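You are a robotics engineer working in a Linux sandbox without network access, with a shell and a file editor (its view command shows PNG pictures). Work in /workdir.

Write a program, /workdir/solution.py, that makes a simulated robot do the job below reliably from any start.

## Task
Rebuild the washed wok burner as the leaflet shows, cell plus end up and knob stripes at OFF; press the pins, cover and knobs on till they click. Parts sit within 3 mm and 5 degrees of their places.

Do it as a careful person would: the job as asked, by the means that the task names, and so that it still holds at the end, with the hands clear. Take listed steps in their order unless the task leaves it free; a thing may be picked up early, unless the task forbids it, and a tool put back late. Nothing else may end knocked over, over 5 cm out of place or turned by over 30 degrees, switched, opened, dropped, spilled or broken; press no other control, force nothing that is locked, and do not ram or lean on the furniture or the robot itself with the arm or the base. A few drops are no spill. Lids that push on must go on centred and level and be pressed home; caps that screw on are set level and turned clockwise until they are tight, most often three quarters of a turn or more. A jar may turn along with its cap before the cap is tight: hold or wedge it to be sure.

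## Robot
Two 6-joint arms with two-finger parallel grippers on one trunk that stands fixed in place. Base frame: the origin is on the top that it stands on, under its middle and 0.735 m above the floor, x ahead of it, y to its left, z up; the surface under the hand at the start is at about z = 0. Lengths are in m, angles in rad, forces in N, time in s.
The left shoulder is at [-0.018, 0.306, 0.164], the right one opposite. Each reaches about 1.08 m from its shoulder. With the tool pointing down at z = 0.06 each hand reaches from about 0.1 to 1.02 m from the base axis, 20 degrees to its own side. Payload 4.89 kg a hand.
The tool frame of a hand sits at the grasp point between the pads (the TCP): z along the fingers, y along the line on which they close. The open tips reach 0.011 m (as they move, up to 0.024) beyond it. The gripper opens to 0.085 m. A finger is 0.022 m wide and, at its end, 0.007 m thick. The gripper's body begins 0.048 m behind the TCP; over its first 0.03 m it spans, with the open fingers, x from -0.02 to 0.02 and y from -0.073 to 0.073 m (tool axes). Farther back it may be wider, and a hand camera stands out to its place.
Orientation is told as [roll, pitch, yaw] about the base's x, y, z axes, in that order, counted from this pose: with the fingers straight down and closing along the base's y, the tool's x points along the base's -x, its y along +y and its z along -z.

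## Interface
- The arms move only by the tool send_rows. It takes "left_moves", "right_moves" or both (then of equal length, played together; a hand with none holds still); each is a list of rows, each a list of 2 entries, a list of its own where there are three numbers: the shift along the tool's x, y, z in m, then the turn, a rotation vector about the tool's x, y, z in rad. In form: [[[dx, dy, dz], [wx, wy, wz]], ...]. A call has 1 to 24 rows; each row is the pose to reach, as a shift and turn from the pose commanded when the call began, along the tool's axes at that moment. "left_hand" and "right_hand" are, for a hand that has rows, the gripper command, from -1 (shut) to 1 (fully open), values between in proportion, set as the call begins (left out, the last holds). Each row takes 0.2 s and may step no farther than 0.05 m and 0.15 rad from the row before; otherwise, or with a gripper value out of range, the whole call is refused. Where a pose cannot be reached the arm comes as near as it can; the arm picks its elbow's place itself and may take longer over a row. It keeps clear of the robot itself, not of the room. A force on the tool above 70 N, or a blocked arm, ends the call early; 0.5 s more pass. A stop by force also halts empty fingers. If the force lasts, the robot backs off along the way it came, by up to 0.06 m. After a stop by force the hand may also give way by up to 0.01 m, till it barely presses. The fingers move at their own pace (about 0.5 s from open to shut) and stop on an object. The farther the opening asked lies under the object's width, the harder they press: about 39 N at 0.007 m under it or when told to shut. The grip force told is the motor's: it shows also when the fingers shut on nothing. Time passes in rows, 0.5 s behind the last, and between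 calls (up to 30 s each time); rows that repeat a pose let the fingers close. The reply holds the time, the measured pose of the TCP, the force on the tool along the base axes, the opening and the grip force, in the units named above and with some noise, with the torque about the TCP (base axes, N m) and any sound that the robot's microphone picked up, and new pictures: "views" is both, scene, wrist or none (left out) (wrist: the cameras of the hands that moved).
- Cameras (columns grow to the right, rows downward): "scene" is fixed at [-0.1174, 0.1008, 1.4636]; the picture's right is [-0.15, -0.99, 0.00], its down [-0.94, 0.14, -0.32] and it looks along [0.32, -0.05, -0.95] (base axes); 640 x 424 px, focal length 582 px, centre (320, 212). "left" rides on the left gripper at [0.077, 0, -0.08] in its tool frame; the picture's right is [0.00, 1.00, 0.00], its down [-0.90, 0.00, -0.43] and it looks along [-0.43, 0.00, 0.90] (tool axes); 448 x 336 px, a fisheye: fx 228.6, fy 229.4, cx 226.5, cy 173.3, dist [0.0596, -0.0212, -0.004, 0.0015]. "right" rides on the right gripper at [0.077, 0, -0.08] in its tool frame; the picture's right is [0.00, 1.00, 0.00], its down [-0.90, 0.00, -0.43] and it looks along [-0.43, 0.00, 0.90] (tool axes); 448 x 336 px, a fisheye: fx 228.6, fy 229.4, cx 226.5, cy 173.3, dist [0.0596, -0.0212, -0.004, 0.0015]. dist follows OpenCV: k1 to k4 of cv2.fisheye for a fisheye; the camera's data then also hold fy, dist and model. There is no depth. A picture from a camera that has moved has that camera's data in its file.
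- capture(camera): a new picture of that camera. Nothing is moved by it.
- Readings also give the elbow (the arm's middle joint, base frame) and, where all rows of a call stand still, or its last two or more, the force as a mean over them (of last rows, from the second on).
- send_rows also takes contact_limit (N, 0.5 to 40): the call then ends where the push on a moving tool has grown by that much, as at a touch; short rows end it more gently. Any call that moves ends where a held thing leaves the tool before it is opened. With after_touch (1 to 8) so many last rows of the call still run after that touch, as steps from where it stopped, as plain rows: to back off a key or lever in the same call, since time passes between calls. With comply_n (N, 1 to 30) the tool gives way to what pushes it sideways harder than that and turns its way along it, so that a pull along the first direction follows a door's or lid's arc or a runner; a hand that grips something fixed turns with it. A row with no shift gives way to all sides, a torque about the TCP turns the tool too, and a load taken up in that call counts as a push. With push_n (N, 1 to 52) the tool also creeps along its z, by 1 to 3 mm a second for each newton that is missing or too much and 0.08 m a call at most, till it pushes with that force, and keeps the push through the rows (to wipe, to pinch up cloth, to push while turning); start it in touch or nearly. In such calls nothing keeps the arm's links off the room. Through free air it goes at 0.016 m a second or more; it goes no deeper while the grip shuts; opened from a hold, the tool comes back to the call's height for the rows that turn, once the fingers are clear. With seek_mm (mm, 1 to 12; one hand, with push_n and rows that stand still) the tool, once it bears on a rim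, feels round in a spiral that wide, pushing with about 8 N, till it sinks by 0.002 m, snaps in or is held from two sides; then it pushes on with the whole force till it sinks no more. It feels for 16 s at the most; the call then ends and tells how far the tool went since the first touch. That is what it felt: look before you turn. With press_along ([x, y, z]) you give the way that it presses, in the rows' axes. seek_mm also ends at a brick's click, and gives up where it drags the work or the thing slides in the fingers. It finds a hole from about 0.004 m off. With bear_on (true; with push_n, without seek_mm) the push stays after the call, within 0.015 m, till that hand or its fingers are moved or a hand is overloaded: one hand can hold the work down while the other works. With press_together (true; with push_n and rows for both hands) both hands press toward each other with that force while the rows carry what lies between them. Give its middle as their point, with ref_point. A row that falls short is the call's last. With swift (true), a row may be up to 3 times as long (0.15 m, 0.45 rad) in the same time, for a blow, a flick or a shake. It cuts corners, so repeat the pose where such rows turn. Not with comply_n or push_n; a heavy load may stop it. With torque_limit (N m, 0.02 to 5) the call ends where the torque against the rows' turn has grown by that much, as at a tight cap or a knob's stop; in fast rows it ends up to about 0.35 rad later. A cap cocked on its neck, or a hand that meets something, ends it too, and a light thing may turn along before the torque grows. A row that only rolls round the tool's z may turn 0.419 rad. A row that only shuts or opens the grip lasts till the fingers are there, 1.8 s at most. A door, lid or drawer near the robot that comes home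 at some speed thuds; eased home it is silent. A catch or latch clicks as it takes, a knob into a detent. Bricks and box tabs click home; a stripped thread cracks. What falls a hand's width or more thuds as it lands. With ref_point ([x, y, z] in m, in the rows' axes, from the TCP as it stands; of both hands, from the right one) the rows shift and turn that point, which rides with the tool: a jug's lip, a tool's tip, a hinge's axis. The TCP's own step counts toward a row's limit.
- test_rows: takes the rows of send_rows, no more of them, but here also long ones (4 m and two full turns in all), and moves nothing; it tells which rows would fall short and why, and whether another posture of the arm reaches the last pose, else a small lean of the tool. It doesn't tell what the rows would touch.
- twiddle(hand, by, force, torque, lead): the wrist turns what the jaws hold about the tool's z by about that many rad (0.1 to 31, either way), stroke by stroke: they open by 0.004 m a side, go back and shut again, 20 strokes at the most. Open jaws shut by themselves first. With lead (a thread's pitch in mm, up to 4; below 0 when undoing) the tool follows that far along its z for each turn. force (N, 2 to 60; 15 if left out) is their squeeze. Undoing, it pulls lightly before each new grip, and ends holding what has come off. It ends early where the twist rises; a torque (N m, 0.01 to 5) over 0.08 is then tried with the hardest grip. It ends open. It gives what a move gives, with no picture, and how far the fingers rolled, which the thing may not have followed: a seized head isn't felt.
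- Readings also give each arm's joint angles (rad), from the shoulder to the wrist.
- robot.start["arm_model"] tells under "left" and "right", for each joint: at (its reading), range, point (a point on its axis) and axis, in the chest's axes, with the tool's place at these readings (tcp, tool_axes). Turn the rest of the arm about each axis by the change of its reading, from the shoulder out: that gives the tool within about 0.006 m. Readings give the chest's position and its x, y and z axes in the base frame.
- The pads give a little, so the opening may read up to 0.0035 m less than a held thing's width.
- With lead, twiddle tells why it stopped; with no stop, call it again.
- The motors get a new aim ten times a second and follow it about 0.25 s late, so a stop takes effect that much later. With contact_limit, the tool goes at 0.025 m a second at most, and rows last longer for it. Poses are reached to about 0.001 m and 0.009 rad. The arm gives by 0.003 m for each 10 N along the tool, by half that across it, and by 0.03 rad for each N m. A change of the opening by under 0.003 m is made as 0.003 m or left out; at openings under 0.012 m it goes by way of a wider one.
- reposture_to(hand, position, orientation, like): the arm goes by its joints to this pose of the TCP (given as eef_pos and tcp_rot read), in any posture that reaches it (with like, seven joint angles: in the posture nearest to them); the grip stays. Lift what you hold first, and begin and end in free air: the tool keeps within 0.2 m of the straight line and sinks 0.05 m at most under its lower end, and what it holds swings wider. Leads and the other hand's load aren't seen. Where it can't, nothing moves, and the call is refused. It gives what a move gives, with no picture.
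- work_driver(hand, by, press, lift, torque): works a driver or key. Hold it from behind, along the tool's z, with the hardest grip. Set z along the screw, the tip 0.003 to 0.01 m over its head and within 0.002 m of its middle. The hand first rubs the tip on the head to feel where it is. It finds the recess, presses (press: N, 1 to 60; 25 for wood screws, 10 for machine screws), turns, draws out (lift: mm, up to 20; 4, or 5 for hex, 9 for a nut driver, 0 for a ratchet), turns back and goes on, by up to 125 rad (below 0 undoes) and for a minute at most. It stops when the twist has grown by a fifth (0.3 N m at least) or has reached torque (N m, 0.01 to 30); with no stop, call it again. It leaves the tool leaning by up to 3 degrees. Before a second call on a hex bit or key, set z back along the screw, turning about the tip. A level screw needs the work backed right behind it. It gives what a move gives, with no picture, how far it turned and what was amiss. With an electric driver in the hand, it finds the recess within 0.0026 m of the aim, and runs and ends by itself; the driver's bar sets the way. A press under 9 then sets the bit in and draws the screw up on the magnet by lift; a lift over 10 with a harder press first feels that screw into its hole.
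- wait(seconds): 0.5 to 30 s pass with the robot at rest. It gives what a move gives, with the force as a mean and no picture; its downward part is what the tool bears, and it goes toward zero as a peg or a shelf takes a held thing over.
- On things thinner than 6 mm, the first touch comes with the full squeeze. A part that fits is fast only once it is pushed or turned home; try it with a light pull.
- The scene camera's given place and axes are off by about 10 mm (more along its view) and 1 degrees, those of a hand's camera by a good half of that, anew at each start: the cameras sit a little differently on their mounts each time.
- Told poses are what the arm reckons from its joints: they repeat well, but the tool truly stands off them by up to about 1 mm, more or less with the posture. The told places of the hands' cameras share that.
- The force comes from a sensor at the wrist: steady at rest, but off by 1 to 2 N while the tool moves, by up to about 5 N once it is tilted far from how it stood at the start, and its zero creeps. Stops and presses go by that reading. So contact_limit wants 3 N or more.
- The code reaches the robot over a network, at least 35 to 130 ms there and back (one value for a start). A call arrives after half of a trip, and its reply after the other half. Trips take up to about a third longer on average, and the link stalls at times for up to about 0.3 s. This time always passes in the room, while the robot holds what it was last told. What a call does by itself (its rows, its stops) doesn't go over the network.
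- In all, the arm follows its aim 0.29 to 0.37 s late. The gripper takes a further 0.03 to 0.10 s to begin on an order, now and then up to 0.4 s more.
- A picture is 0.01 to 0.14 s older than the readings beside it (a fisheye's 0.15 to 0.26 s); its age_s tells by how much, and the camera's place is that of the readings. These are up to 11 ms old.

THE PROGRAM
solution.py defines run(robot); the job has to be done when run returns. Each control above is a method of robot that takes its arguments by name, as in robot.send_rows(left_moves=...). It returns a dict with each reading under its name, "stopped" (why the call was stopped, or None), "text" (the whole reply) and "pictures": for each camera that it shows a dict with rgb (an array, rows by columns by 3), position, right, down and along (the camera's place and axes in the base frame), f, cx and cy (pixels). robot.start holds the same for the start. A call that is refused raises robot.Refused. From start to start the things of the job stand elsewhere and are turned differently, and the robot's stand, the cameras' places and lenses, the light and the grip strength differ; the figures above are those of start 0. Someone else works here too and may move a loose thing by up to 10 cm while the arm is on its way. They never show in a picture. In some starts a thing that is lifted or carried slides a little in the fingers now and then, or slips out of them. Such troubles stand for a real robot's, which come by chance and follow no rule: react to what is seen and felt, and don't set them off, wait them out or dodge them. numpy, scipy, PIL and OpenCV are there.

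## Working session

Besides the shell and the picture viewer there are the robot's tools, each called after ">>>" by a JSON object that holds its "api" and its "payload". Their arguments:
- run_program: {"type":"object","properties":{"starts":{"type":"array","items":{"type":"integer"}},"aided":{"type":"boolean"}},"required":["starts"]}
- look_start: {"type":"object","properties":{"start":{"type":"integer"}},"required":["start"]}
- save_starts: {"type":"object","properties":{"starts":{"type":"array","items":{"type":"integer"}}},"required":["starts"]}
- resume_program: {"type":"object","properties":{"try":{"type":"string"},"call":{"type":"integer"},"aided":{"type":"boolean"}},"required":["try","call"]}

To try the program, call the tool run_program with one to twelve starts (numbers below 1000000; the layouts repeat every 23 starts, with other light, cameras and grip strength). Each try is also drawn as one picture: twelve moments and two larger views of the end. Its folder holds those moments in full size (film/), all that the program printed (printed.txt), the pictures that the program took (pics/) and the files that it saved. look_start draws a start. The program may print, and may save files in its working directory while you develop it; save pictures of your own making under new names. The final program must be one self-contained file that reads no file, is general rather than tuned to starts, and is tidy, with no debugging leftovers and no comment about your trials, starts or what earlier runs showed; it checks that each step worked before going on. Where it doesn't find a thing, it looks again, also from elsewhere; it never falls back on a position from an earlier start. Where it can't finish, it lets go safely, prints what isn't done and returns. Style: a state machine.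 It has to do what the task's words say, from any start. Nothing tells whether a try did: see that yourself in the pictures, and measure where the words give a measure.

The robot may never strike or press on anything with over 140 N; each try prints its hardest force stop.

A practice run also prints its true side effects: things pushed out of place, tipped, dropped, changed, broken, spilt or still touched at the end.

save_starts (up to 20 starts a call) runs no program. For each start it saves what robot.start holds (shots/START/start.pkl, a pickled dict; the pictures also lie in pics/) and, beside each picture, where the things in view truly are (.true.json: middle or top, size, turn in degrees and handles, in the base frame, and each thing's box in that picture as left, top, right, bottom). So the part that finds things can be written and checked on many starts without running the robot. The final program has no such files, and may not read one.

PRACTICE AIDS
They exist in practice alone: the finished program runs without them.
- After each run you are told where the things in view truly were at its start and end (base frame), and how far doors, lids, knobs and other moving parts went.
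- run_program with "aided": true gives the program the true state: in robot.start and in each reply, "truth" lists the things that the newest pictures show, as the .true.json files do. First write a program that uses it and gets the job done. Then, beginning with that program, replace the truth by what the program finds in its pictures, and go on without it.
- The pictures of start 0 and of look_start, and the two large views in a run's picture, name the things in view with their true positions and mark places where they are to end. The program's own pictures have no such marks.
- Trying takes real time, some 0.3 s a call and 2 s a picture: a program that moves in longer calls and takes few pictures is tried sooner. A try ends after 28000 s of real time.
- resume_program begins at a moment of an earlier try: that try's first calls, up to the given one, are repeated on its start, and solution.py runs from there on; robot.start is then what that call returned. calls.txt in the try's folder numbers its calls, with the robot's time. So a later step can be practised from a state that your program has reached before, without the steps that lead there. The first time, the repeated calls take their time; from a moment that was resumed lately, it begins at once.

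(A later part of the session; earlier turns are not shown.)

View /workdir/pics/a.png

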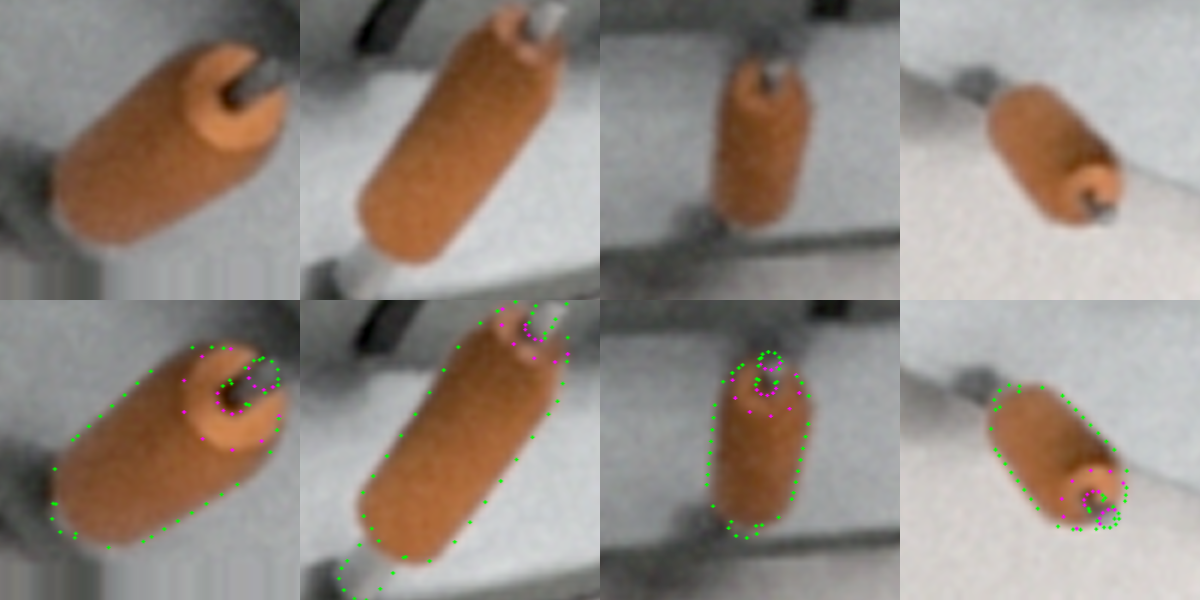

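```bash
cd /workdir; wc -l src/*; ls dev runs
```

```text
  246 src/a_core.py
  149 src/b_motion.py
   86 src/c_models.py
  117 src/d_parts.py
  203 src/e_vision.py
  447 src/f_scene.py
  213 src/g_plan.py
  147 src/h_worker.py
  379 src/i_job.py
 1987 total
dev:
aid_pin.py
base.py
build.py
c1.pkl
c2.pkl
case_fit.py
col_fit.py
ed.py
ev.py
fit.py
geo.py
hooks.py
kin.py
lib.py
log.sh
m1.py
m2.py
m3.py
m4.py
m5.py
m6.py
meas.py
meas2.py
meas3.py
meas4.py
mont.py
mont2.py
replay.py
show.py
t.py
t_a.py
t_case.py
t_core.py
t_crop.py
t_find.py
t_held.py
t_leaf.py
t_lying.py
t_mat.py
t_moves.py
t_plan.py
t_slide.py
t_top.py
t_x.py
x_drop.py
x_oracle.py
x_pick.py

runs:
002_start1
004_start0
005_start0
006_start1
007_start4
008_start1
009_start2
009_start22
009_start3
009_start5
010_start2
010_start5
011_start100
011_start101
011_start102
011_start103
011_start104
011_start105
011_start92
011_start93
011_start95
011_start96
011_start98
011_start99
012_start0
012_start1
012_start10
012_start11
012_start12
012_start13
012_start3
012_start4
012_start6
012_start7
012_start8
012_start9
013_start23
013_start27
013_start45
014_start24
014_start25
014_start26
014_start28
014_start33
014_start35
014_start37
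014_start38
014_start39
014_start40
014_start46
014_start68
015_start33
016_start14
016_start15
016_start17
016_start18
016_start19
016_start20
016_start21
016_start29
016_start33
016_start37
016_start38
016_start39
```

```bash
cd /workdir; cat src/a_core.py src/b_motion.py
```

```text
"""Rebuilds the wok burner as its leaflet shows.

A state machine finds the case and the parts with the hand cameras, then takes each part in the
leaflet's order: look, grip, measure it in the hand, seat it by force, let go, check.
"""
import copy
import itertools
import math
from dataclasses import dataclass

import cv2
import numpy as np
from scipy.ndimage import maximum_filter
from scipy.spatial.transform import Rotation

MM = 0.001
TURN = 2 * math.pi
UP = np.array([0.0, 0.0, 1.0])
HANDS = ('left', 'right')
OTHER = {'left': 'right', 'right': 'left'}


# ---------------------------------------------------------------- poses (4 x 4 matrices)

def shift(x=0.0, y=0.0, z=0.0):
    pose = np.eye(4)
    pose[:3, 3] = x, y, z
    return pose


def turn(axis, angle):
    """A turn about the x (0), y (1) or z (2) axis."""
    i, j = (axis + 1) % 3, (axis + 2) % 3
    pose = np.eye(4)
    pose[i, i] = pose[j, j] = math.cos(angle)
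    pose[j, i], pose[i, j] = math.sin(angle), -math.sin(angle)
    return pose


def twist(vector):
    """The pose for a shift (first three numbers) and a rotation vector (last three)."""
    pose = shift(*vector[:3])
    pose[:3, :3] = cv2.Rodrigues(np.array(vector[3:6], float))[0]
    return pose


def between(a, b):
    """Shift and rotation vector that lead from pose a to pose b, in the axes of a."""
    step = inverse(a) @ b
    return step[:3, 3], Rotation.from_matrix(step[:3, :3]).as_rotvec()


def inverse(pose):
    result = np.eye(4)
    result[:3, :3] = pose[:3, :3].T
    result[:3, 3] = -pose[:3, :3].T @ pose[:3, 3]
    return result


def carry(pose, points):
    return np.asarray(points, float) @ pose[:3, :3].T + pose[:3, 3]


def norm(vectors):
    vectors = np.asarray(vectors, float)
    return np.sqrt(np.einsum('...i,...i', vectors, vectors))


def unit(vectors):
    return vectors / (norm(vectors)[..., None] + 1e-12)


def heading(pose):
    return math.atan2(pose[1, 0], pose[0, 0])


def tilt(pose):
    return math.acos(np.clip(pose[2, 2], -1, 1))


def wrap(angle):
    return (angle + math.pi) % TURN - math.pi


DOWN = turn(1, math.pi)


# ---------------------------------------------------------------- kinematics

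BASE = np.array([0.06, 0.42, 0.164])
UPPER, FORE, WRIST, SIDE, HAND = 0.425, 0.392, 0.100, 0.134, 0.242
MIRROR = {'left': np.eye(4), 'right': np.diag([1.0, -1.0, 1.0, 1.0])}
JOINT_LOW = np.array([-2.9, -1.6, 0.33, -1.1, 0.35, -2.98])
JOINT_HIGH = np.array([2.9, 1.9, 2.82, 4.7, 2.8, 2.98])


def link_frames(hand, q):
    """Frames of the shoulder, the upper arm, the forearm, the wrist and the tool."""
    shoulder = MIRROR[hand] @ shift(*BASE) @ turn(2, -q[0])
    upper = shoulder @ turn(1, q[1])
    fore = upper @ shift(z=UPPER) @ turn(1, q[2])
    wrist = fore @ shift(z=FORE) @ turn(1, -q[3])
    tool = (wrist @ shift(WRIST, -SIDE) @ turn(0, q[4] - math.pi / 2) @ turn(2, q[5])
            @ DOWN @ shift(z=HAND) @ MIRROR[hand])
    return shoulder, upper, fore, wrist, tool


def tool_pose(hand, q):
    return link_frames(hand, q)[-1]


def wrist_ahead(q):
    """How far the wrist is ahead of the shoulder's axis; near zero the arm may flip over."""
    return UPPER * math.sin(q[1]) + FORE * math.sin(q[1] + q[2]) + WRIST * math.cos(q[1] + q[2] - q[3])


def joints_for(hand, pose):
    """The elbow-up joint angles for a tool pose, or None where it is out of reach."""
    pose = MIRROR[hand] @ pose @ MIRROR[hand]
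    x, y, z = pose[:3, 3] - pose[:3, 2] * HAND - BASE
    radius = math.hypot(x, y)
    if radius < SIDE + 0.02:
        return None
    pan = -math.atan2(y, x) - math.asin(SIDE / radius)
    local = turn(2, pan) @ pose @ DOWN
    pitch = math.atan2(local[0, 2], local[2, 2])
    ahead = math.sqrt(radius ** 2 - SIDE ** 2) - WRIST * math.cos(pitch)
    z += WRIST * math.sin(pitch)
    cosine = (ahead ** 2 + z ** 2 - UPPER ** 2 - FORE ** 2) / (2 * UPPER * FORE)
    if abs(cosine) >= 1:
        return None
    elbow = math.acos(cosine)
    lift = math.atan2(ahead, z) - math.atan2(FORE * math.sin(elbow), UPPER + FORE * cosine)
    q = np.array([pan, lift, elbow, lift + elbow - pitch,
                  math.acos(np.clip(local[1, 2], -1, 1)), math.atan2(local[1, 0], local[1, 1])])
    return q if np.all((q > JOINT_LOW) & (q < JOINT_HIGH)) else None


# ---------------------------------------------------------------- the robot's body as balls

def balls(a, b, radius, count):
    return [[*point, radius] for point in np.linspace(a, b, count)]


ARM_BALLS = [np.array(link) * MM for link in (
    balls((0, 0, -100), (0, 0, 20), 62, 4),
    balls((0, -38, 0), (0, -158, 0), 61, 4) + balls((0, -138, 50), (0, -138, 400), 52, 9),
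    balls((0, -27, 0), (0, -147, 0), 57, 4) + balls((0, -7, 60), (0, -7, 390), 42, 9),
    balls((0, 13, 0), (0, -127, 0), 42, 5) + balls((20, -134, 0), (110, -134, 0), 42, 3))]
ARM_ROOT, ARM_WRIST, ARM_END = 17, 30, 38
PALM_BALLS = np.array(
    balls((0, 0, -262), (0, 0, -170), 42, 4) + balls((0, 0, -145), (0, 0, -115), 39, 2)
    + balls((0, -25, -68), (0, 25, -68), 22, 3) + balls((-42, -8, -93), (-42, 8, -93), 16, 2)
    + balls((-42, 0, -108), (50, 0, -108), 17, 2) + balls((72, 0, -98), (84, 0, -97), 19, 2)) * MM
FOOT_BALLS = np.array(balls((0, 0, 0), (0, 0, 0), 52, 1) + balls((0, 0, 40), (0, 0, 70), 35, 2)) * MM
MAST_BALLS = np.array(balls((-60, 0, 95), (68, 0, 95), 31, 6) + balls((-15, 0, 130), (-100, 0, 800), 35, 18)
                      + balls((-100, -50, 850), (-100, 50, 850), 100, 2)) * MM
TRUNK_BALLS = np.vstack([FOOT_BALLS, MAST_BALLS])


def fingertip(width):
    """How far the fingertips reach beyond the TCP at this opening."""
    return 0.0248 - 2.5 * (width - 0.012) ** 2


def finger_balls(width):
    side, tip = width / 2 / MM, fingertip(width) / MM
    finger = [ball for x in (-8, 0, 8) for ball in
              balls((x, side + 3.5, tip - 3.5), (x, side + 3.5, tip - 34), 3.5, 5)
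              + balls((x, side + 9, tip - 10), (x, side + 9, tip - 34), 3.7, 4)]
    for x in (-7, 7):
        finger += balls((x, side + 10, tip - 46), (x, side + 20, tip - 54), 12, 2)
        finger += balls((x, side + 22, tip - 62), (x, 40 + side / 3, -68), 14, 2)
        finger += balls((x * 1.6, side + 4, tip - 49), (x * 1.6, 9 + side / 3, -50), 9, 2)
    finger = np.array(finger) * MM
    return np.vstack([finger, finger * [1, -1, 1, 1]])


def placed(pose, some_balls):
    return np.column_stack([carry(pose, some_balls[:, :3]), some_balls[:, 3]])


def body_balls(hand, q, tool_balls):
    return np.vstack([placed(frame, link) for frame, link
                      in zip(link_frames(hand, q), ARM_BALLS + [tool_balls])])


def ball_gap(a, b):
    squares = (a[:, :3] ** 2).sum(1)[:, None] + (b[:, :3] ** 2).sum(1) - 2 * a[:, :3] @ b[:, :3].T
    return (np.sqrt(np.maximum(squares, 0)) - a[:, 3:] - b[:, 3]).min()


# ---------------------------------------------------------------- things as boxes and tubes

def box(low, high):
    """A solid: its pose, its half sizes and, for a tube, the middle radius of its wall."""
    low, high = np.array(low) * MM, np.array(high) * MM
    return shift(*(low + high) / 2), (high - low) / 2, -1.0


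def tube(inner, outer, bottom, top, x=0, y=0):
    wall = (outer - inner) / 2 if inner else outer
    return (shift(x * MM, y * MM, (bottom + top) / 2 * MM),
            np.array([wall, wall, (top - bottom) / 2]) * MM, (outer - wall) * MM)


def moved(pose, solids):
    return [(pose @ place, half, middle) for place, half, middle in solids]


class Solids:
    """Answers distance and line-of-sight questions for many solids at once."""

    def __init__(self, solids):
        places, halves, self.middle = (np.array(column) for column in zip(*solids))
        self.axes = np.ascontiguousarray(places[:, :3, :3].T)
        self.offset = np.einsum('sij,si->js', places[:, :3, :3], places[:, :3, 3])[:, None]
        self.half, self.round = halves.T[:, None], self.middle >= 0

    def local(self, points):
        """The points in each solid's frame, by axis, point and solid."""
        return points @ self.axes - self.offset

    def distance(self, points):
        x, y, z = np.abs(self.local(points))
        x, y = np.where(self.round, np.abs(np.sqrt(x * x + y * y) - self.middle), x), np.where(self.round, -1, y)
        over = np.array([x, y, z]) - self.half
        return (np.sqrt((np.maximum(over, 0) ** 2).sum(0)) + np.minimum(over.max(0), 0)).min(1)

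    def gap(self, some_balls):
        return (self.distance(some_balls[:, :3]) - some_balls[:, 3]).min()

    def hide(self, points, eye):
        """Which of the points can't be seen from the eye."""
        start = self.local(points).astype(np.float32)
        ray = self.local(eye[None]).astype(np.float32) - start + 1e-9
        half = np.copysign(np.float32(self.half - 0.3 * MM), ray)
        near, far = (-half - start) / ray, (half - start) / ray
        enter = np.maximum(np.where(self.round, near[2], near.max(0)), 0)
        leave = np.minimum(np.where(self.round, far[2], far.min(0)), 1)
        start, ray = start[:2], ray[:2]
        closest = np.clip(-(start * ray).sum(0) / (ray * ray).sum(0), enter, leave)
        least, first, last = (np.sqrt(((start + ray * t) ** 2).sum(0)) for t in (closest, enter, leave))
        wall = self.half[0] - 0.3 * MM
        in_wall = (least < self.middle + wall) & (np.maximum(first, last) > self.middle - wall)
        return ((enter < leave) & (in_wall | ~self.round)).any(1)


# ---------------------------------------------------------------- moving the arms

OPEN = 0.085
GIVE = 0.0003          # m that the arm gives for each N along the tool
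LINK_GAP = 0.034
HAND_GAP = 0.012
TRAVEL_GAP = 0.02
NO_BALLS = np.zeros((0, 4))
PARKED = np.array([0, -0.45, 1.1, 0.65, TURN / 4, 0])


class Trouble(Exception):
    """A step did not work out; the state machine decides what to try next."""


class Arms:
    """Plans and runs the arms' moves and keeps their latest readings."""

    def __init__(self, robot):
        self.robot = robot
        self.reply = robot.start
        self.load = {hand: NO_BALLS for hand in HANDS}
        self.random = np.random.default_rng(0)
        self.clicked = False

    def pose(self, hand):
        pose = shift(*self.reply[hand + '_eef_pos'])
        pose[:3, :3] = Rotation.from_euler('xyz', self.reply[hand + '_tcp_rot']).as_matrix()
        return pose @ DOWN

    def joints(self, hand):
        return np.delete(np.array(self.reply[hand + '_joint angles']), 2)

    def parked(self, hand):
        return np.abs(self.joints(hand) - PARKED).max() < 0.05

    def width(self, hand):
        return self.reply[hand + '_width']

    def bearing(self, hand):
        """The upward force on the tool."""
        return self.reply[hand + '_wrist_force'][2]

    def force(self, hand):  # dev
        return np.array(self.reply[hand + '_wrist_force'])  # dev
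  # dev
    def tool_balls(self, hand, width=None):
        fingers = finger_balls(self.width(hand) if width is None else width)
        return np.vstack([PALM_BALLS, fingers, self.load[hand]])

    def gauge(self, hand, things, walls, other_joints):
        """A function that gives the gap to the things, and the gap to spare to the walls and the robot itself.

        It takes joint angles, the tool's balls and more of them that may come near the things.
        """
        things, walls, other = Solids(things), Solids(walls), OTHER[hand]
        others = np.vstack([body_balls(other, other_joints, self.tool_balls(other)), FOOT_BALLS - [0, 0, 0, 0.006]])

        def gaps(q, tool_balls, exempt=NO_BALLS):
            body = body_balls(hand, q, np.vstack([tool_balls, exempt]))
            links = min(ball_gap(body[ARM_WRIST:], body[:ARM_ROOT]), ball_gap(body[4:], others), walls.gap(body[8:ARM_END]))
            rest = min(ball_gap(body[8:], MAST_BALLS), walls.gap(body[4:]))
            spare = min(links - LINK_GAP, rest - HAND_GAP, wrist_ahead(q) - 0.115)
            return things.gap(body[8:len(body) - len(exempt)]), spare
        return gaps

    def route(self, hand, start, goal, gaps):
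        """Joint waypoints from the start to the goal that keep clear, or None."""
        least = np.minimum(np.minimum(gaps(start), gaps(goal)) - 0.004, [TRAVEL_GAP, 0])

        def clear(path):
            steps = spread(path, 0.04)
            return all(np.all(gaps(q) >= least) for q in steps[::5] + steps)

        def raised(q, height):
            return joints_for(hand, shift(z=height) @ tool_pose(hand, q))

        if clear([start, goal]):
            return [start, goal]
        tops = [tool_pose(hand, q)[2, 3] for q in (start, goal)]
        for height in (0, 0.04, 0.1, 0.2):
            path = [start, raised(start, max(tops) + height - tops[0]),
                    raised(goal, max(tops) + height - tops[1]), goal]
            if all(q is not None for q in path) and clear(path):
                return path
        for attempt in range(300):
            vias = [start + (goal - start) * share + self.detour(0.2 + attempt / 400)
                    for share in ((0.5,), (0.1, 0.9))[attempt % 2]]
            path = [start, *np.clip(vias, JOINT_LOW, JOINT_HIGH), goal]
            if clear(path):
                return path
        return None

    def detour(self, size):
        """A random change of the joints that keeps the tool's lean."""
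        pan, lift, elbow = self.random.normal(0, size, 3)
        return np.array([pan, lift, elbow, lift + elbow, 0, 0])

    def rows(self, hand, poses):
        here = self.pose(hand)
        return [[part.tolist() for part in between(here, pose)] for pose in poses]

    def send(self, hand, poses, width=None, **options):
        """Runs the poses as rows and tells why they were stopped, if they were."""
        if width is not None:
            options[hand + '_hand'] = float(np.clip(2 * width / OPEN - 1, -1, 1))
        for first in range(0, len(poses), 24):
            options[hand + '_moves'] = self.rows(hand, poses[first:first + 24])
            try:
                self.reply = self.robot.send_rows(**options)
            except self.robot.Refused as refusal:
                raise Trouble(f'a move was refused: {refusal}') from refusal
            self.clicked |= 'snap' in self.reply['text']
            if self.reply['stopped']:
                return self.reply['stopped']
            if 'out of reach' in self.reply['text']:
                return 'out of reach'
        return None

    def line(self, hand, goal, step=0.04, rest=1, **options):
        """Moves the tool straight to a pose."""
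        here = self.pose(hand)
        move, spin = between(here, goal)
        count = max(1, math.ceil(max(norm(move) / step, norm(spin) / 0.13)))
        poses = [here @ twist(np.r_[move, spin] * i / count) for i in range(1, count + 1)]
        return self.send(hand, poses + [goal] * rest, **options)

    def grip(self, hand, width, rest=3):
        return self.send(hand, [self.pose(hand)] * rest, width=width)

    def follow(self, hand, path, rest=2, **options):
        """Moves the arm along joint waypoints, setting off and arriving gently."""
        offset = self.pose(hand) @ inverse(tool_pose(hand, path[0]))
        fine = [offset @ tool_pose(hand, q) for q in spread(path, 0.008)]
        steps = [between(a, b) for a, b in zip(fine, fine[1:])]
        way = np.cumsum([0] + [max(norm(move) / 0.04, norm(spin) / 0.13) for move, spin in steps])
        marks = np.linspace(0.35, way[-1] - 0.3, math.ceil(way[-1] + 0.35)) if way[-1] > 0.7 else []
        poses = [fine[i] for i in np.searchsorted(way, marks)]
        return self.send(hand, poses + [fine[-1]] * (rest + 1), **options)


def spread(path, step):
    """The joint path with points no farther apart than the step."""
    points = [path[0]]
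    for a, b in zip(path, path[1:]):
        points += list(np.linspace(a, b, math.ceil(np.abs(b - a).max() / step) + 1)[1:])
    return points
```

```bash
cd /workdir; cat src/c_models.py src/d_parts.py src/e_vision.py
```

```text
# ---------------------------------------------------------------- edge models (sizes in mm)
# An edge sample is five vectors: its place, its direction, the normals of its two faces and,
# in the fifth, whether it shows when both faces are turned to the eye.

def edge_samples(points, tangents, first, second, sharp):
    vectors = np.broadcast_arrays(np.asarray(points) * MM, tangents, first, second, float(sharp))
    return np.stack(vectors, -2).reshape(-1, 5, 3)


def straight(a, b, first, second, step=4):
    a, b = np.array(a, float), np.array(b, float)
    count = int(np.clip(norm(b - a) / step, 2, 24))
    points = a + (b - a) * ((np.arange(count) + 0.5) / count)[:, None]
    return edge_samples(points, unit(b - a), np.array(first), np.array(second), True)


def turned(profile, x=0, y=0):
    """Edges of a round body; the (radius, height) profile runs with the material on its left."""
    profile = np.array(profile, float)
    steps = np.diff(profile, axis=0)
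    normals = unit(steps[:, ::-1] * [1, -1])

    def around(pairs, angles):
        radius, height = np.reshape(pairs, (-1, 2)).T[:, :, None]
        return np.stack(np.broadcast_arrays(radius * np.cos(angles), radius * np.sin(angles), height), -1)

    edges = []
    for corner, first, second in zip(profile[1:], normals, normals[1:]):
        angles = np.linspace(0, TURN, int(np.clip(corner[0] * 2, 10, 90)), endpoint=False)
        edges.append(edge_samples(around(corner, angles) + [x, y, 0], around((1, 0), angles + TURN / 4),
                                  around(first, angles), around(second, angles), first @ second < 0.8))
    angles = np.linspace(0, TURN, 48, endpoint=False)
    for corner, step, normal in zip(profile, steps, normals):
        if normal[0] > 0.3:
            count = math.ceil(norm(step) / 3.5)
            points = corner + step * ((np.arange(count) + 0.5) / count)[:, None]
            edges.append(edge_samples(around(points, angles) + [x, y, 0], around(unit(step), angles),
                                      around(normal, angles - TURN / 96),
                                      around(normal, angles + TURN / 96), False))
    return np.vstack(edges)


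def slab(outline, near, far):
    """Edges of a plate between two values of y; its (x, z) outline runs anticlockwise."""
    corners = np.insert(np.array(outline, float), 1, 0, axis=1)
    following = np.roll(corners, -1, 0)
    normals = unit((following - corners)[:, ::-1] * [1, 0, -1])
    across = np.array([0.0, 1.0, 0.0])
    edges = []
    for a, b, normal, before in zip(corners, following, normals, np.roll(normals, 1, 0)):
        edges += [straight(a + across * near, b + across * near, normal, -across),
                  straight(a + across * far, b + across * far, normal, across),
                  straight(a + across * near, a + across * far, normal, before)]
    return np.vstack(edges)


def block(low, high):
    (x0, y0, z0), (x1, y1, z1) = low, high
    return slab([(x0, z0), (x1, z0), (x1, z1), (x0, z1)], y0, y1)


def edges_moved(pose, edges):
    result = edges.copy()
    result[:, :4] = edges[:, :4] @ pose[:3, :3].T
    result[:, 0] += pose[:3, 3]
    return result


class Model:
    """The shape of a thing: edges to match in pictures and solids to keep clear of."""

    def __init__(self, edges, solids):
        self.edges, self.solids = np.vstack(edges), solids
        self.bulk = Solids(solids)
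        low, high = self.edges[:, 0].min(0), self.edges[:, 0].max(0)
        self.middle, self.size = (low + high) / 2, norm(high - low) / 2

    def outline(self, eye):
        """The edges seen from an eye given in the thing's frame, and which of them are contours."""
        sight = eye - self.edges[:, 0]
        first, second = ((self.edges[:, face] * sight).sum(1) > 0 for face in (2, 3))
        shown = np.flatnonzero((first != second) | (first & (self.edges[:, 4, 0] > 0)))
        shown = shown[~self.bulk.hide(self.edges[shown, 0], eye)]
        return self.edges[shown, 0], self.edges[shown, 1], (first != second)[shown]


# ---------------------------------------------------------------- the things of the job (mm)
# The case's frame stands on the table under the brass post, with x from the knobs to the burner.

DECK = 70.5
SOCKETS = ((-19, 58.6), (-19, -58.6))
SPINDLES = ((-157, -15), (-157, -92))
WELL = (-152, 98)
SLOTS = [turn(2, k * TURN / 5) for k in range(5)]
RACK = [(0, 48 * k) for k in range(-2, 3)]
HOLDERS = ((-86, 100), (-86, 50))
STANDS = ((-176, 100), (-176, 28))


def case_model():
    corners = [(125, 135, DECK), (-195, 135, DECK), (-195, -135, DECK), (125, -135, DECK)]
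    edges = [straight(a, b, UP, unit(np.cross(np.subtract(b, a), UP)))
             for a, b in zip(corners, corners[1:] + corners[:1])]
    edges += [turned([(119, DECK), (118, DECK), (118, 100), (108, 100), (108, 99)]),
              turned([(13, DECK), (12, DECK), (12, 98.5), (0, 98.5)]),
              turned([(22, DECK), (20.8, DECK), (20.8, 71.4), (17.2, 71.4), (17.2, 71)], *WELL)]
    solids = [box((-195, -135, 0), (125, 135, DECK)), tube(108, 118, DECK, 100), tube(0, 12, DECK, 98.5)]
    for place in SOCKETS:
        edges.append(turned([(9, DECK), (7.5, DECK), (7.5, 82), (3.6, 82), (3.6, 81.9)], *place))
        solids.append(tube(0, 7.5, DECK, 82, *place))
    for place in SPINDLES:
        edges.append(turned([(13, DECK), (12, DECK), (12, 78), (3.9, 78), (3.9, 95.4), (0, 95.4)], *place))
        solids += [tube(0, 12, DECK, 78, *place), tube(0, 3.9, DECK, 95.4, *place)]
    for slot, side in itertools.product(SLOTS, (-1, 1)):
        y, inward = 3.5 * side, (0, -side, 0)
        edges.append(edges_moved(slot, np.vstack([
            straight((109, y, 100), (117, y, 100), UP, inward, 2),
            straight((108, y, 91), (108, y, 99), (-1, 0, 0), inward, 2),
            straight((118, y, 91), (118, y, 99), (1, 0, 0), inward, 2)])))
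    return Model(edges, solids)


def mat_model():
    blocks = [((-214, -135, 0), (66, 135, 8))] + [((x - 4, -114, 8), (x + 4, 114, 22)) for x in (1.5, 30.5)]
    edges = [block(*corners) for corners in blocks]
    edges += [turned([(9, 8), (8.4, 8), (8.4, 22), (3.4, 22), (3.4, 21.9)], *place) for place in HOLDERS]
    solids = [box(*corners) for corners in blocks] + [tube(0, 8.4, 8, 22, *place) for place in HOLDERS]
    return Model(edges, solids + [tube(0, 20, 8, 15, *place) for place in STANDS])


def leaflet_model():
    corners = [(0, 205, 5), (0, -205, 5), (150, -205, 265), (150, 205, 265)]
    front = unit(np.array([-260.0, 0, 150]))
    edges = [straight(a, b, front, -front) for a, b in zip(corners, corners[1:] + corners[:1])]
    return Model(edges, moved(turn(1, math.pi / 6), [box((-2, -215, -20), (120, 215, 310))]))


CASE, MAT, LEAFLET = case_model(), mat_model(), leaflet_model()
PIN = Model([turned([(0, 0), (2.5, 0), (2.5, 11), (5.8, 11), (5.8, 32.5), (4, 37), (1.2, 37), (1.2, 42.7), (0, 43)])],
            [tube(0, 2.4, 0, 11), tube(0, 5.8, 11, 32.5), tube(0, 4, 32.5, 37), tube(0, 1.1, 37, 42.7)])
PAN = Model([turned([(72.3, 0), (106, 0), (106, 3), (76.4, 3), (76.4, 20), (72.3, 20), (72.3, 0), (73, 0)])],
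            [tube(72.3, 106, 0, 3), tube(72.3, 76.4, 0, 20)])
HEAD = Model([turned([(13, 0), (49.8, 0), (49.8, 22), (34.5, 22), (34.5, 25), (31, 25), (31, 22), (17.3, 22),
                      (17.3, 44), (13, 44), (13, 0), (14, 0)])],
             [tube(13, 49.8, 0, 22), tube(31, 34.5, 22, 25), tube(13, 17.3, 22, 44)])
RING = Model([turned([(36.2, 0), (51.8, 0), (51.8, 16), (36.2, 16), (36.2, 0), (37, 0)])], [tube(36.2, 51.8, 0, 16)])
BURNER = Model([turned([(0, 0), (12, 0), (12, 8), (19.9, 8), (19.9, 18.8), (14, 21), (0, 22)])],
               [tube(0, 12, 0, 8), tube(0, 19.9, 8, 19), tube(0, 13, 19, 21)])
ARM = Model([slab([(-35.6, 45.6), (-16.3, 37.6), (-8.2, 11.3), (13.8, 11.3), (13.8, 24), (24.8, 24), (24.8, 11.3),
                   (36, 11.3), (36, 64), (25, 68.2), (-35.6, 52)], -3, 3)],
            [box((-8, -3, 11.3), (13.8, 3, 24)), box((24.8, -3, 11.3), (36, 3, 64)), box((-12, -3, 24), (36, 3, 58)),
             box((-35.6, -3, 45.6), (-12, 3, 52)), box((12, -3, 58), (34, 3, 64.5))])
CELL = Model([turned([(0, 0), (16.4, 0), (16.4, 58.7), (15.6, 59.5), (4.6, 59.5), (4.6, 61), (0, 61)]),
              turned([(16.4, 42.5), (16.4, 42.6), (16.3, 42.6)])], [tube(0, 16.2, 0, 59.5)])
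COVER = Model([turned([(0, 0), (21.3, 0), (21.3, 18.3), (15, 20.2), (0, 21)])], [tube(0, 21.3, 0, 18.5)])
BEZEL = Model([turned([(12.7, 0), (23.8, 0), (23.8, 9), (12.7, 9), (12.7, 0), (13, 0)])], [tube(12.7, 23.8, 0, 9)])
STRIPE = Model([straight((2, y, 24.4), (16.5, y, 24.4), UP, UP, 0.7) for y in (-1.75, 1.75)], [tube(0, 17, 0, 24)])
KNOB = Model([turned([(0, 0), (18.8, 0), (18.8, 22), (17, 24.2), (0, 24.2)]), STRIPE.edges],
             [tube(0, 18.7, 0, 22), tube(0, 17, 22, 24)])


def seats(places, height):
    return [shift(x * MM, y * MM, height * MM) for x, y in places]


@dataclass(eq=False)
class Kind:
    """What the program knows of one kind of part; lengths in mm."""
    name: str
    model: Model
    colour: str           # what it looks like in the slice at the height below
    level: float
    seats: list           # where it belongs, in the case's frame
    entry: float          # how far it goes in from the first place where it can catch
    thickness: float      # between the pads
    band: tuple           # from which height to which the pads may hold it
    wall: float = 0       # how far from its axis the pads hold it
    round: bool = True
    lying: float = 0      # the height of the slice that shows it when it has toppled
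    waist: tuple = ()     # where the pads hold it then: how far up its axis, how wide, how far past the axis
    press: float = 0      # the push in N that clicks it home
    proud: float = 2.5    # how high over its seat it may come to rest when it is in
    homes: tuple = ()     # where the mat has a place for it, in the mat's frame


MIDDLE = [(0, 0)]
KINDS = [
    Kind('drip pan', PAN, 'blue', 2, seats(MIDDLE, 70), 30, 4.6, (5, 20), wall=74.3),
    Kind('white spark pin', PIN, 'white', 22, seats(SOCKETS[:1], 71.5), 10.5, 12, (21, 33),
         lying=5.8, waist=(24, 12, 4.4), press=25, proud=8.6),
    Kind('copper flame sensor', PIN, 'copper', 22, seats(SOCKETS[1:], 71.5), 10.5, 12, (21, 33),
         lying=5.8, waist=(24, 12, 4.4), press=25, proud=8.6),
    Kind('burner head', HEAD, None, 22, seats(MIDDLE, 70), 28.5, 35, (28, 44)),
    Kind('flame ring', RING, 'brass', 16, seats(MIDDLE, 92), 4, 17, (5, 16), wall=43.3),
    Kind('centre burner', BURNER, 'brass', 18.8, seats(MIDDLE, 106), 8, 40, (9, 19)),
    Kind('support arm', ARM, 'dark', 38, [slot @ shift(94.2 * MM, 0, 62.4 * MM) for slot in SLOTS],
         26.5, 6, (42, 64), wall=17, round=False, lying=6, waist=(48.8, 71.6, 1.9), homes=seats(RACK, 0)),
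    Kind('cell', CELL, 'red', 14, seats([WELL], 28), 43.5, 33, (48, 59), lying=16.4, waist=(36, 33, 9)),
    Kind('cell cover', COVER, 'dark', 18.3, seats([WELL], 75.5), 14, 43, (7, 18), press=25, proud=4.5),
    Kind('bezel', BEZEL, None, 9, seats(SPINDLES, DECK), 8, 48, (1.5, 9), homes=seats(STANDS, 15)),
    Kind('knob', KNOB, 'dark', 22, seats(SPINDLES, 79), 16.5, 38, (8, 24), round=False, press=25, proud=4.5)]


# ---------------------------------------------------------------- pictures

def ramp(values, low, high):
    return np.clip((values - low) / (high - low), 0, 1)


def flat_grid(xs, ys, height=0.0):
    return np.stack(np.broadcast_arrays(np.asarray(xs)[None, :], np.asarray(ys)[:, None], height), -1)


def nearby(reach, step):
    offsets = np.arange(-reach, reach + step / 2, step)
    return flat_grid(offsets, offsets).reshape(-1, 3)


def sample(image, pixels):
    pixels = np.asarray(pixels, np.float32)
    flat = pixels.reshape(-1, pixels.shape[-2], 2)
    values = cv2.remap(image, flat, None, cv2.INTER_LINEAR, borderMode=cv2.BORDER_REPLICATE)
    return values.reshape(pixels.shape[:-1] + image.shape[2:])


def grain(image, floor):
    """Edge directions as doubled angles, near length 1 wherever the edge is above the floor."""
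    dx, dy = (cv2.Sobel(image, -1, *order, scale=1 / 8) for order in ((1, 0), (0, 1)))
    xx, yy, xy = (product @ np.full(3, 1 / 3, np.float32) for product in (dx * dx, dy * dy, dx * dy))
    return np.dstack([xx - yy, 2 * xy]) / (xx + yy + floor ** 2)[..., None]


def doubled(directions):
    x, y = directions[..., 0], directions[..., 1]
    return np.stack([x * x - y * y, 2 * x * y], -1)


class View:
    """A hand camera's picture, with white balance and exposure taken out."""

    def __init__(self, picture, hand, mounts, robot_balls):
        self.hand, self.mounts, self.robot_balls = hand, mounts, robot_balls
        self.told = shift(*picture['position'])
        axes = np.column_stack([picture[axis] for axis in ('right', 'down', 'along')])
        self.told[:3, :3] = Rotation.from_matrix(axes).as_matrix()
        self.focal = np.array([picture['f'], picture['fy']])
        self.centre = np.array([picture['cx'], picture['cy']])
        self.bend = [*picture['dist'][::-1], 1]
        image = cv2.GaussianBlur(picture['rgb'].astype(np.float32), (0, 0), 0.7)
        some = image[::4, ::4].reshape(-1, 3)
        level = some.mean(1)
        pale = some[(level > np.percentile(level, 55)) & (level < np.percentile(level, 90))]
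        self.image = image / np.median(pale, 0)
        self.grain = grain(self.image, 0.018)
        self.depth, self.depth_mount = None, None

    @property
    def pose(self):
        return self.told @ self.mounts[self.hand]

    @property
    def eye(self):
        return self.pose[:3, 3]

    def carried(self, move):
        """This view as if the camera and all that it shows had been moved."""
        view = copy.copy(self)
        view.told, view.robot_balls = move @ self.told, placed(move, self.robot_balls)
        return view

    def project(self, points):
        local = carry(inverse(self.pose), points)
        radius = norm(local[..., :2]) + 1e-12
        angle = np.arctan2(radius, local[..., 2])
        scale = angle * np.polyval(self.bend, np.minimum(angle, 1.3) ** 2) / radius
        return self.centre + self.focal * local[..., :2] * scale[..., None]

    def robot_depth(self):
        """For every other pixel, how far off the robot's own body is."""
        if self.depth_mount is not self.mounts[self.hand]:
            rows, columns = self.image.shape[:2]
            flat = (np.dstack(np.meshgrid(np.arange(0, columns, 2), np.arange(0, rows, 2)))
                    - self.centre) / self.focal
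            angles = np.linspace(0, 1.3, 50)
            angle = np.interp(norm(flat), angles * np.polyval(self.bend, angles ** 2), angles)
            rays = np.dstack([unit(flat) * np.sin(angle)[..., None], np.cos(angle)])
            rays = rays.astype(np.float32)
            self.depth = np.where(norm(flat) < 1.1, 9, 0).astype(np.float32)
            for *centre, radius in placed(inverse(self.pose), self.robot_balls):
                distance, radius = norm(centre), radius + 1.2 * MM
                if centre[2] > 0 and distance > radius + 0.01:
                    hit = rays @ np.float32(centre) > math.sqrt(distance ** 2 - radius ** 2)
                    self.depth[hit & (self.depth > distance - radius)] = distance - radius
            self.depth_mount = self.mounts[self.hand]
        return self.depth

    def sees(self, points):
        """The points' pixels, and which of them are in the picture and not behind the robot."""
        pixels = self.project(points)
        limit = np.array(self.image.shape[1::-1]) - 4
        inside = np.all((pixels > 3) & (pixels < limit), -1)
        cells = (np.clip(pixels, 0, limit) / 2 + 0.5).astype(int)
        return pixels, inside & (self.robot_depth()[cells[..., 1], cells[..., 0]] > norm(points - self.eye))

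    def outline(self, model, pose, hiders=None):
        """A thing's visible edge points, their pixels, normals and pixel shifts per metre."""
        points, tangents, contour = model.outline(carry(inverse(pose), self.eye))
        points, tangents = carry(pose, points), tangents @ pose[:3, :3].T
        pixels, seen = self.sees(points)
        if hiders is not None and seen.any():
            seen[seen] = ~hiders.hide(points[seen], self.eye)
        points, pixels, tangents, contour = points[seen], pixels[seen], tangents[seen], contour[seen]
        slopes = (self.project(points[:, None] + 1e-5 * np.eye(3)) - pixels[:, None]) / 1e-5
        normals = unit(np.einsum('ni,nij->nj', tangents, slopes))[:, ::-1] * [1, -1]
        return points, pixels, normals, slopes, contour

    def nearest_edges(self, pixels, normals, reach):
        """How far along each normal an edge lies, and how strong it is."""
        offsets = np.arange(-reach - 1, reach + 1.1, 0.5)
        line = pixels[:, None] + normals[:, None] * offsets[:, None]
        values = sample(self.image, line)
        slope = norm(values[:, 2:] - values[:, :-2]) / math.sqrt(3)
        before, middle, after, offsets = slope[:, :-2], slope[:, 1:-1], slope[:, 2:], offsets[2:-2]
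        aligned = (sample(self.grain, line[:, 2:-2]) * doubled(normals)[:, None]).sum(-1)
        peaks = np.where((middle >= before) & (middle > after) & (aligned > 0.15), middle, 0)
        pick = np.arange(len(pixels)), np.argmax(np.sqrt(peaks) * np.exp(-(offsets / reach) ** 2), 1)
        bend = np.minimum(before[pick] - 2 * middle[pick] + after[pick], -1e-6)
        fine = np.clip((before[pick] - after[pick]) / bend, -1, 1) / 4
        return offsets[pick[1]] + fine, peaks[pick]


def nudged(pose, pivot, change):
    """The pose after a shift and a turn about a pivot, both along the base's axes."""
    return shift(*pivot) @ twist(change) @ shift(*-pivot) @ pose


def fit(model, pose, views, slack, hiders=None, reaches=(5, 3, 2, 1.5), axes=None, calibrate=False):
    """Moves a pose until the model's edges lie on those in the views.

    slack tells how far the pose may be off: in m along, then in rad about, the given axes.
    With calibrate, the mount of the views' camera is fitted too.
    """
    axes = np.eye(3) if axes is None else axes
    both = np.kron(np.eye(2), axes)
    stiffness = 1 / np.r_[slack, [5 * MM] * 3, [0.012] * 3][:12 if calibrate else 6] ** 2
    total = np.zeros(len(stiffness))
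    for reach in reaches:
        pivot = carry(pose, model.middle)
        rows, misses, weights = [], [], []
        for view in views:
            points, pixels, normals, slopes, contour = view.outline(model, pose, hiders)
            if len(points) < 6:
                continue
            miss, strength = view.nearest_edges(pixels, normals, reach)
            pull = np.einsum('nij,nj->ni', slopes, normals)
            row = np.hstack([pull, np.cross(points - pivot, pull)]) @ both
            if calibrate:
                camera = np.hstack([pull, np.cross(points - view.eye, pull)])
                row = np.hstack([row, -camera @ np.kron(np.eye(2), view.pose[:3, :3])])
            rows.append(row)
            misses.append(miss)
            weights.append(ramp(strength, 0.005, 0.05) * np.where(contour | (reach < 2.5), 1, 0.4))
        if not rows:
            break
        rows, misses, weights = np.vstack(rows), np.hstack(misses), np.hstack(weights)
        step = np.zeros(len(stiffness))
        for width in np.array([0.8, 0.5, 0.3, 0.25]) * reach:
            trust = weights / (1 + ((misses - rows @ step) / width) ** 2)
            step = np.linalg.solve(rows.T * trust @ rows + np.diag(stiffness),
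                                   rows.T @ (trust * misses) - stiffness * total)
        total += step
        pose = nudged(pose, pivot, both @ step[:6])
        if calibrate:
            views[0].mounts[views[0].hand] = views[0].mounts[views[0].hand] @ twist(step[6:])
    return pose


def match(model, pose, views, hiders=None):
    """The share of a thing's visible edges that the views bear out, each within its own error."""
    found = looked = 0
    for view in views:
        _, pixels, normals, slopes, contour = view.outline(model, pose, hiders)
        if len(pixels) >= 6:
            miss, strength = view.nearest_edges(pixels, normals, 2.5)
            misses = miss - nearby(0.6 * MM, 0.6 * MM) @ np.einsum('nij,nj->in', slopes, normals)
            weight = np.where(contour, 1, 0.3)
            found += (ramp(-np.abs(misses), -1.3, -0.6) @ (weight * ramp(strength, 0.006, 0.024))).max()
            looked += weight.sum()
    return found / (looked + 10)


def best_shift(model, pose, views, shifts, hiders=None):
    """Tries small shifts of a pose; gives the best one's score and pose."""
    scores, looked = np.zeros(len(shifts)), 10
    for view in views:
        _, pixels, normals, slopes, contour = view.outline(model, pose, hiders)
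        if len(pixels) >= 6:
            every = slice(None, None, len(pixels) // 120 + 1)
            tried = pixels[every] + np.tensordot(shifts, slopes[every], (1, 1))
            weight = np.where(contour[every], 1, 0.3)
            scores += np.tensordot(sample(view.grain, tried), doubled(normals[every]) * weight[:, None])
            looked += weight.sum()
    best = np.argmax(scores)
    return scores[best] / looked, shift(*shifts[best]) @ pose
```

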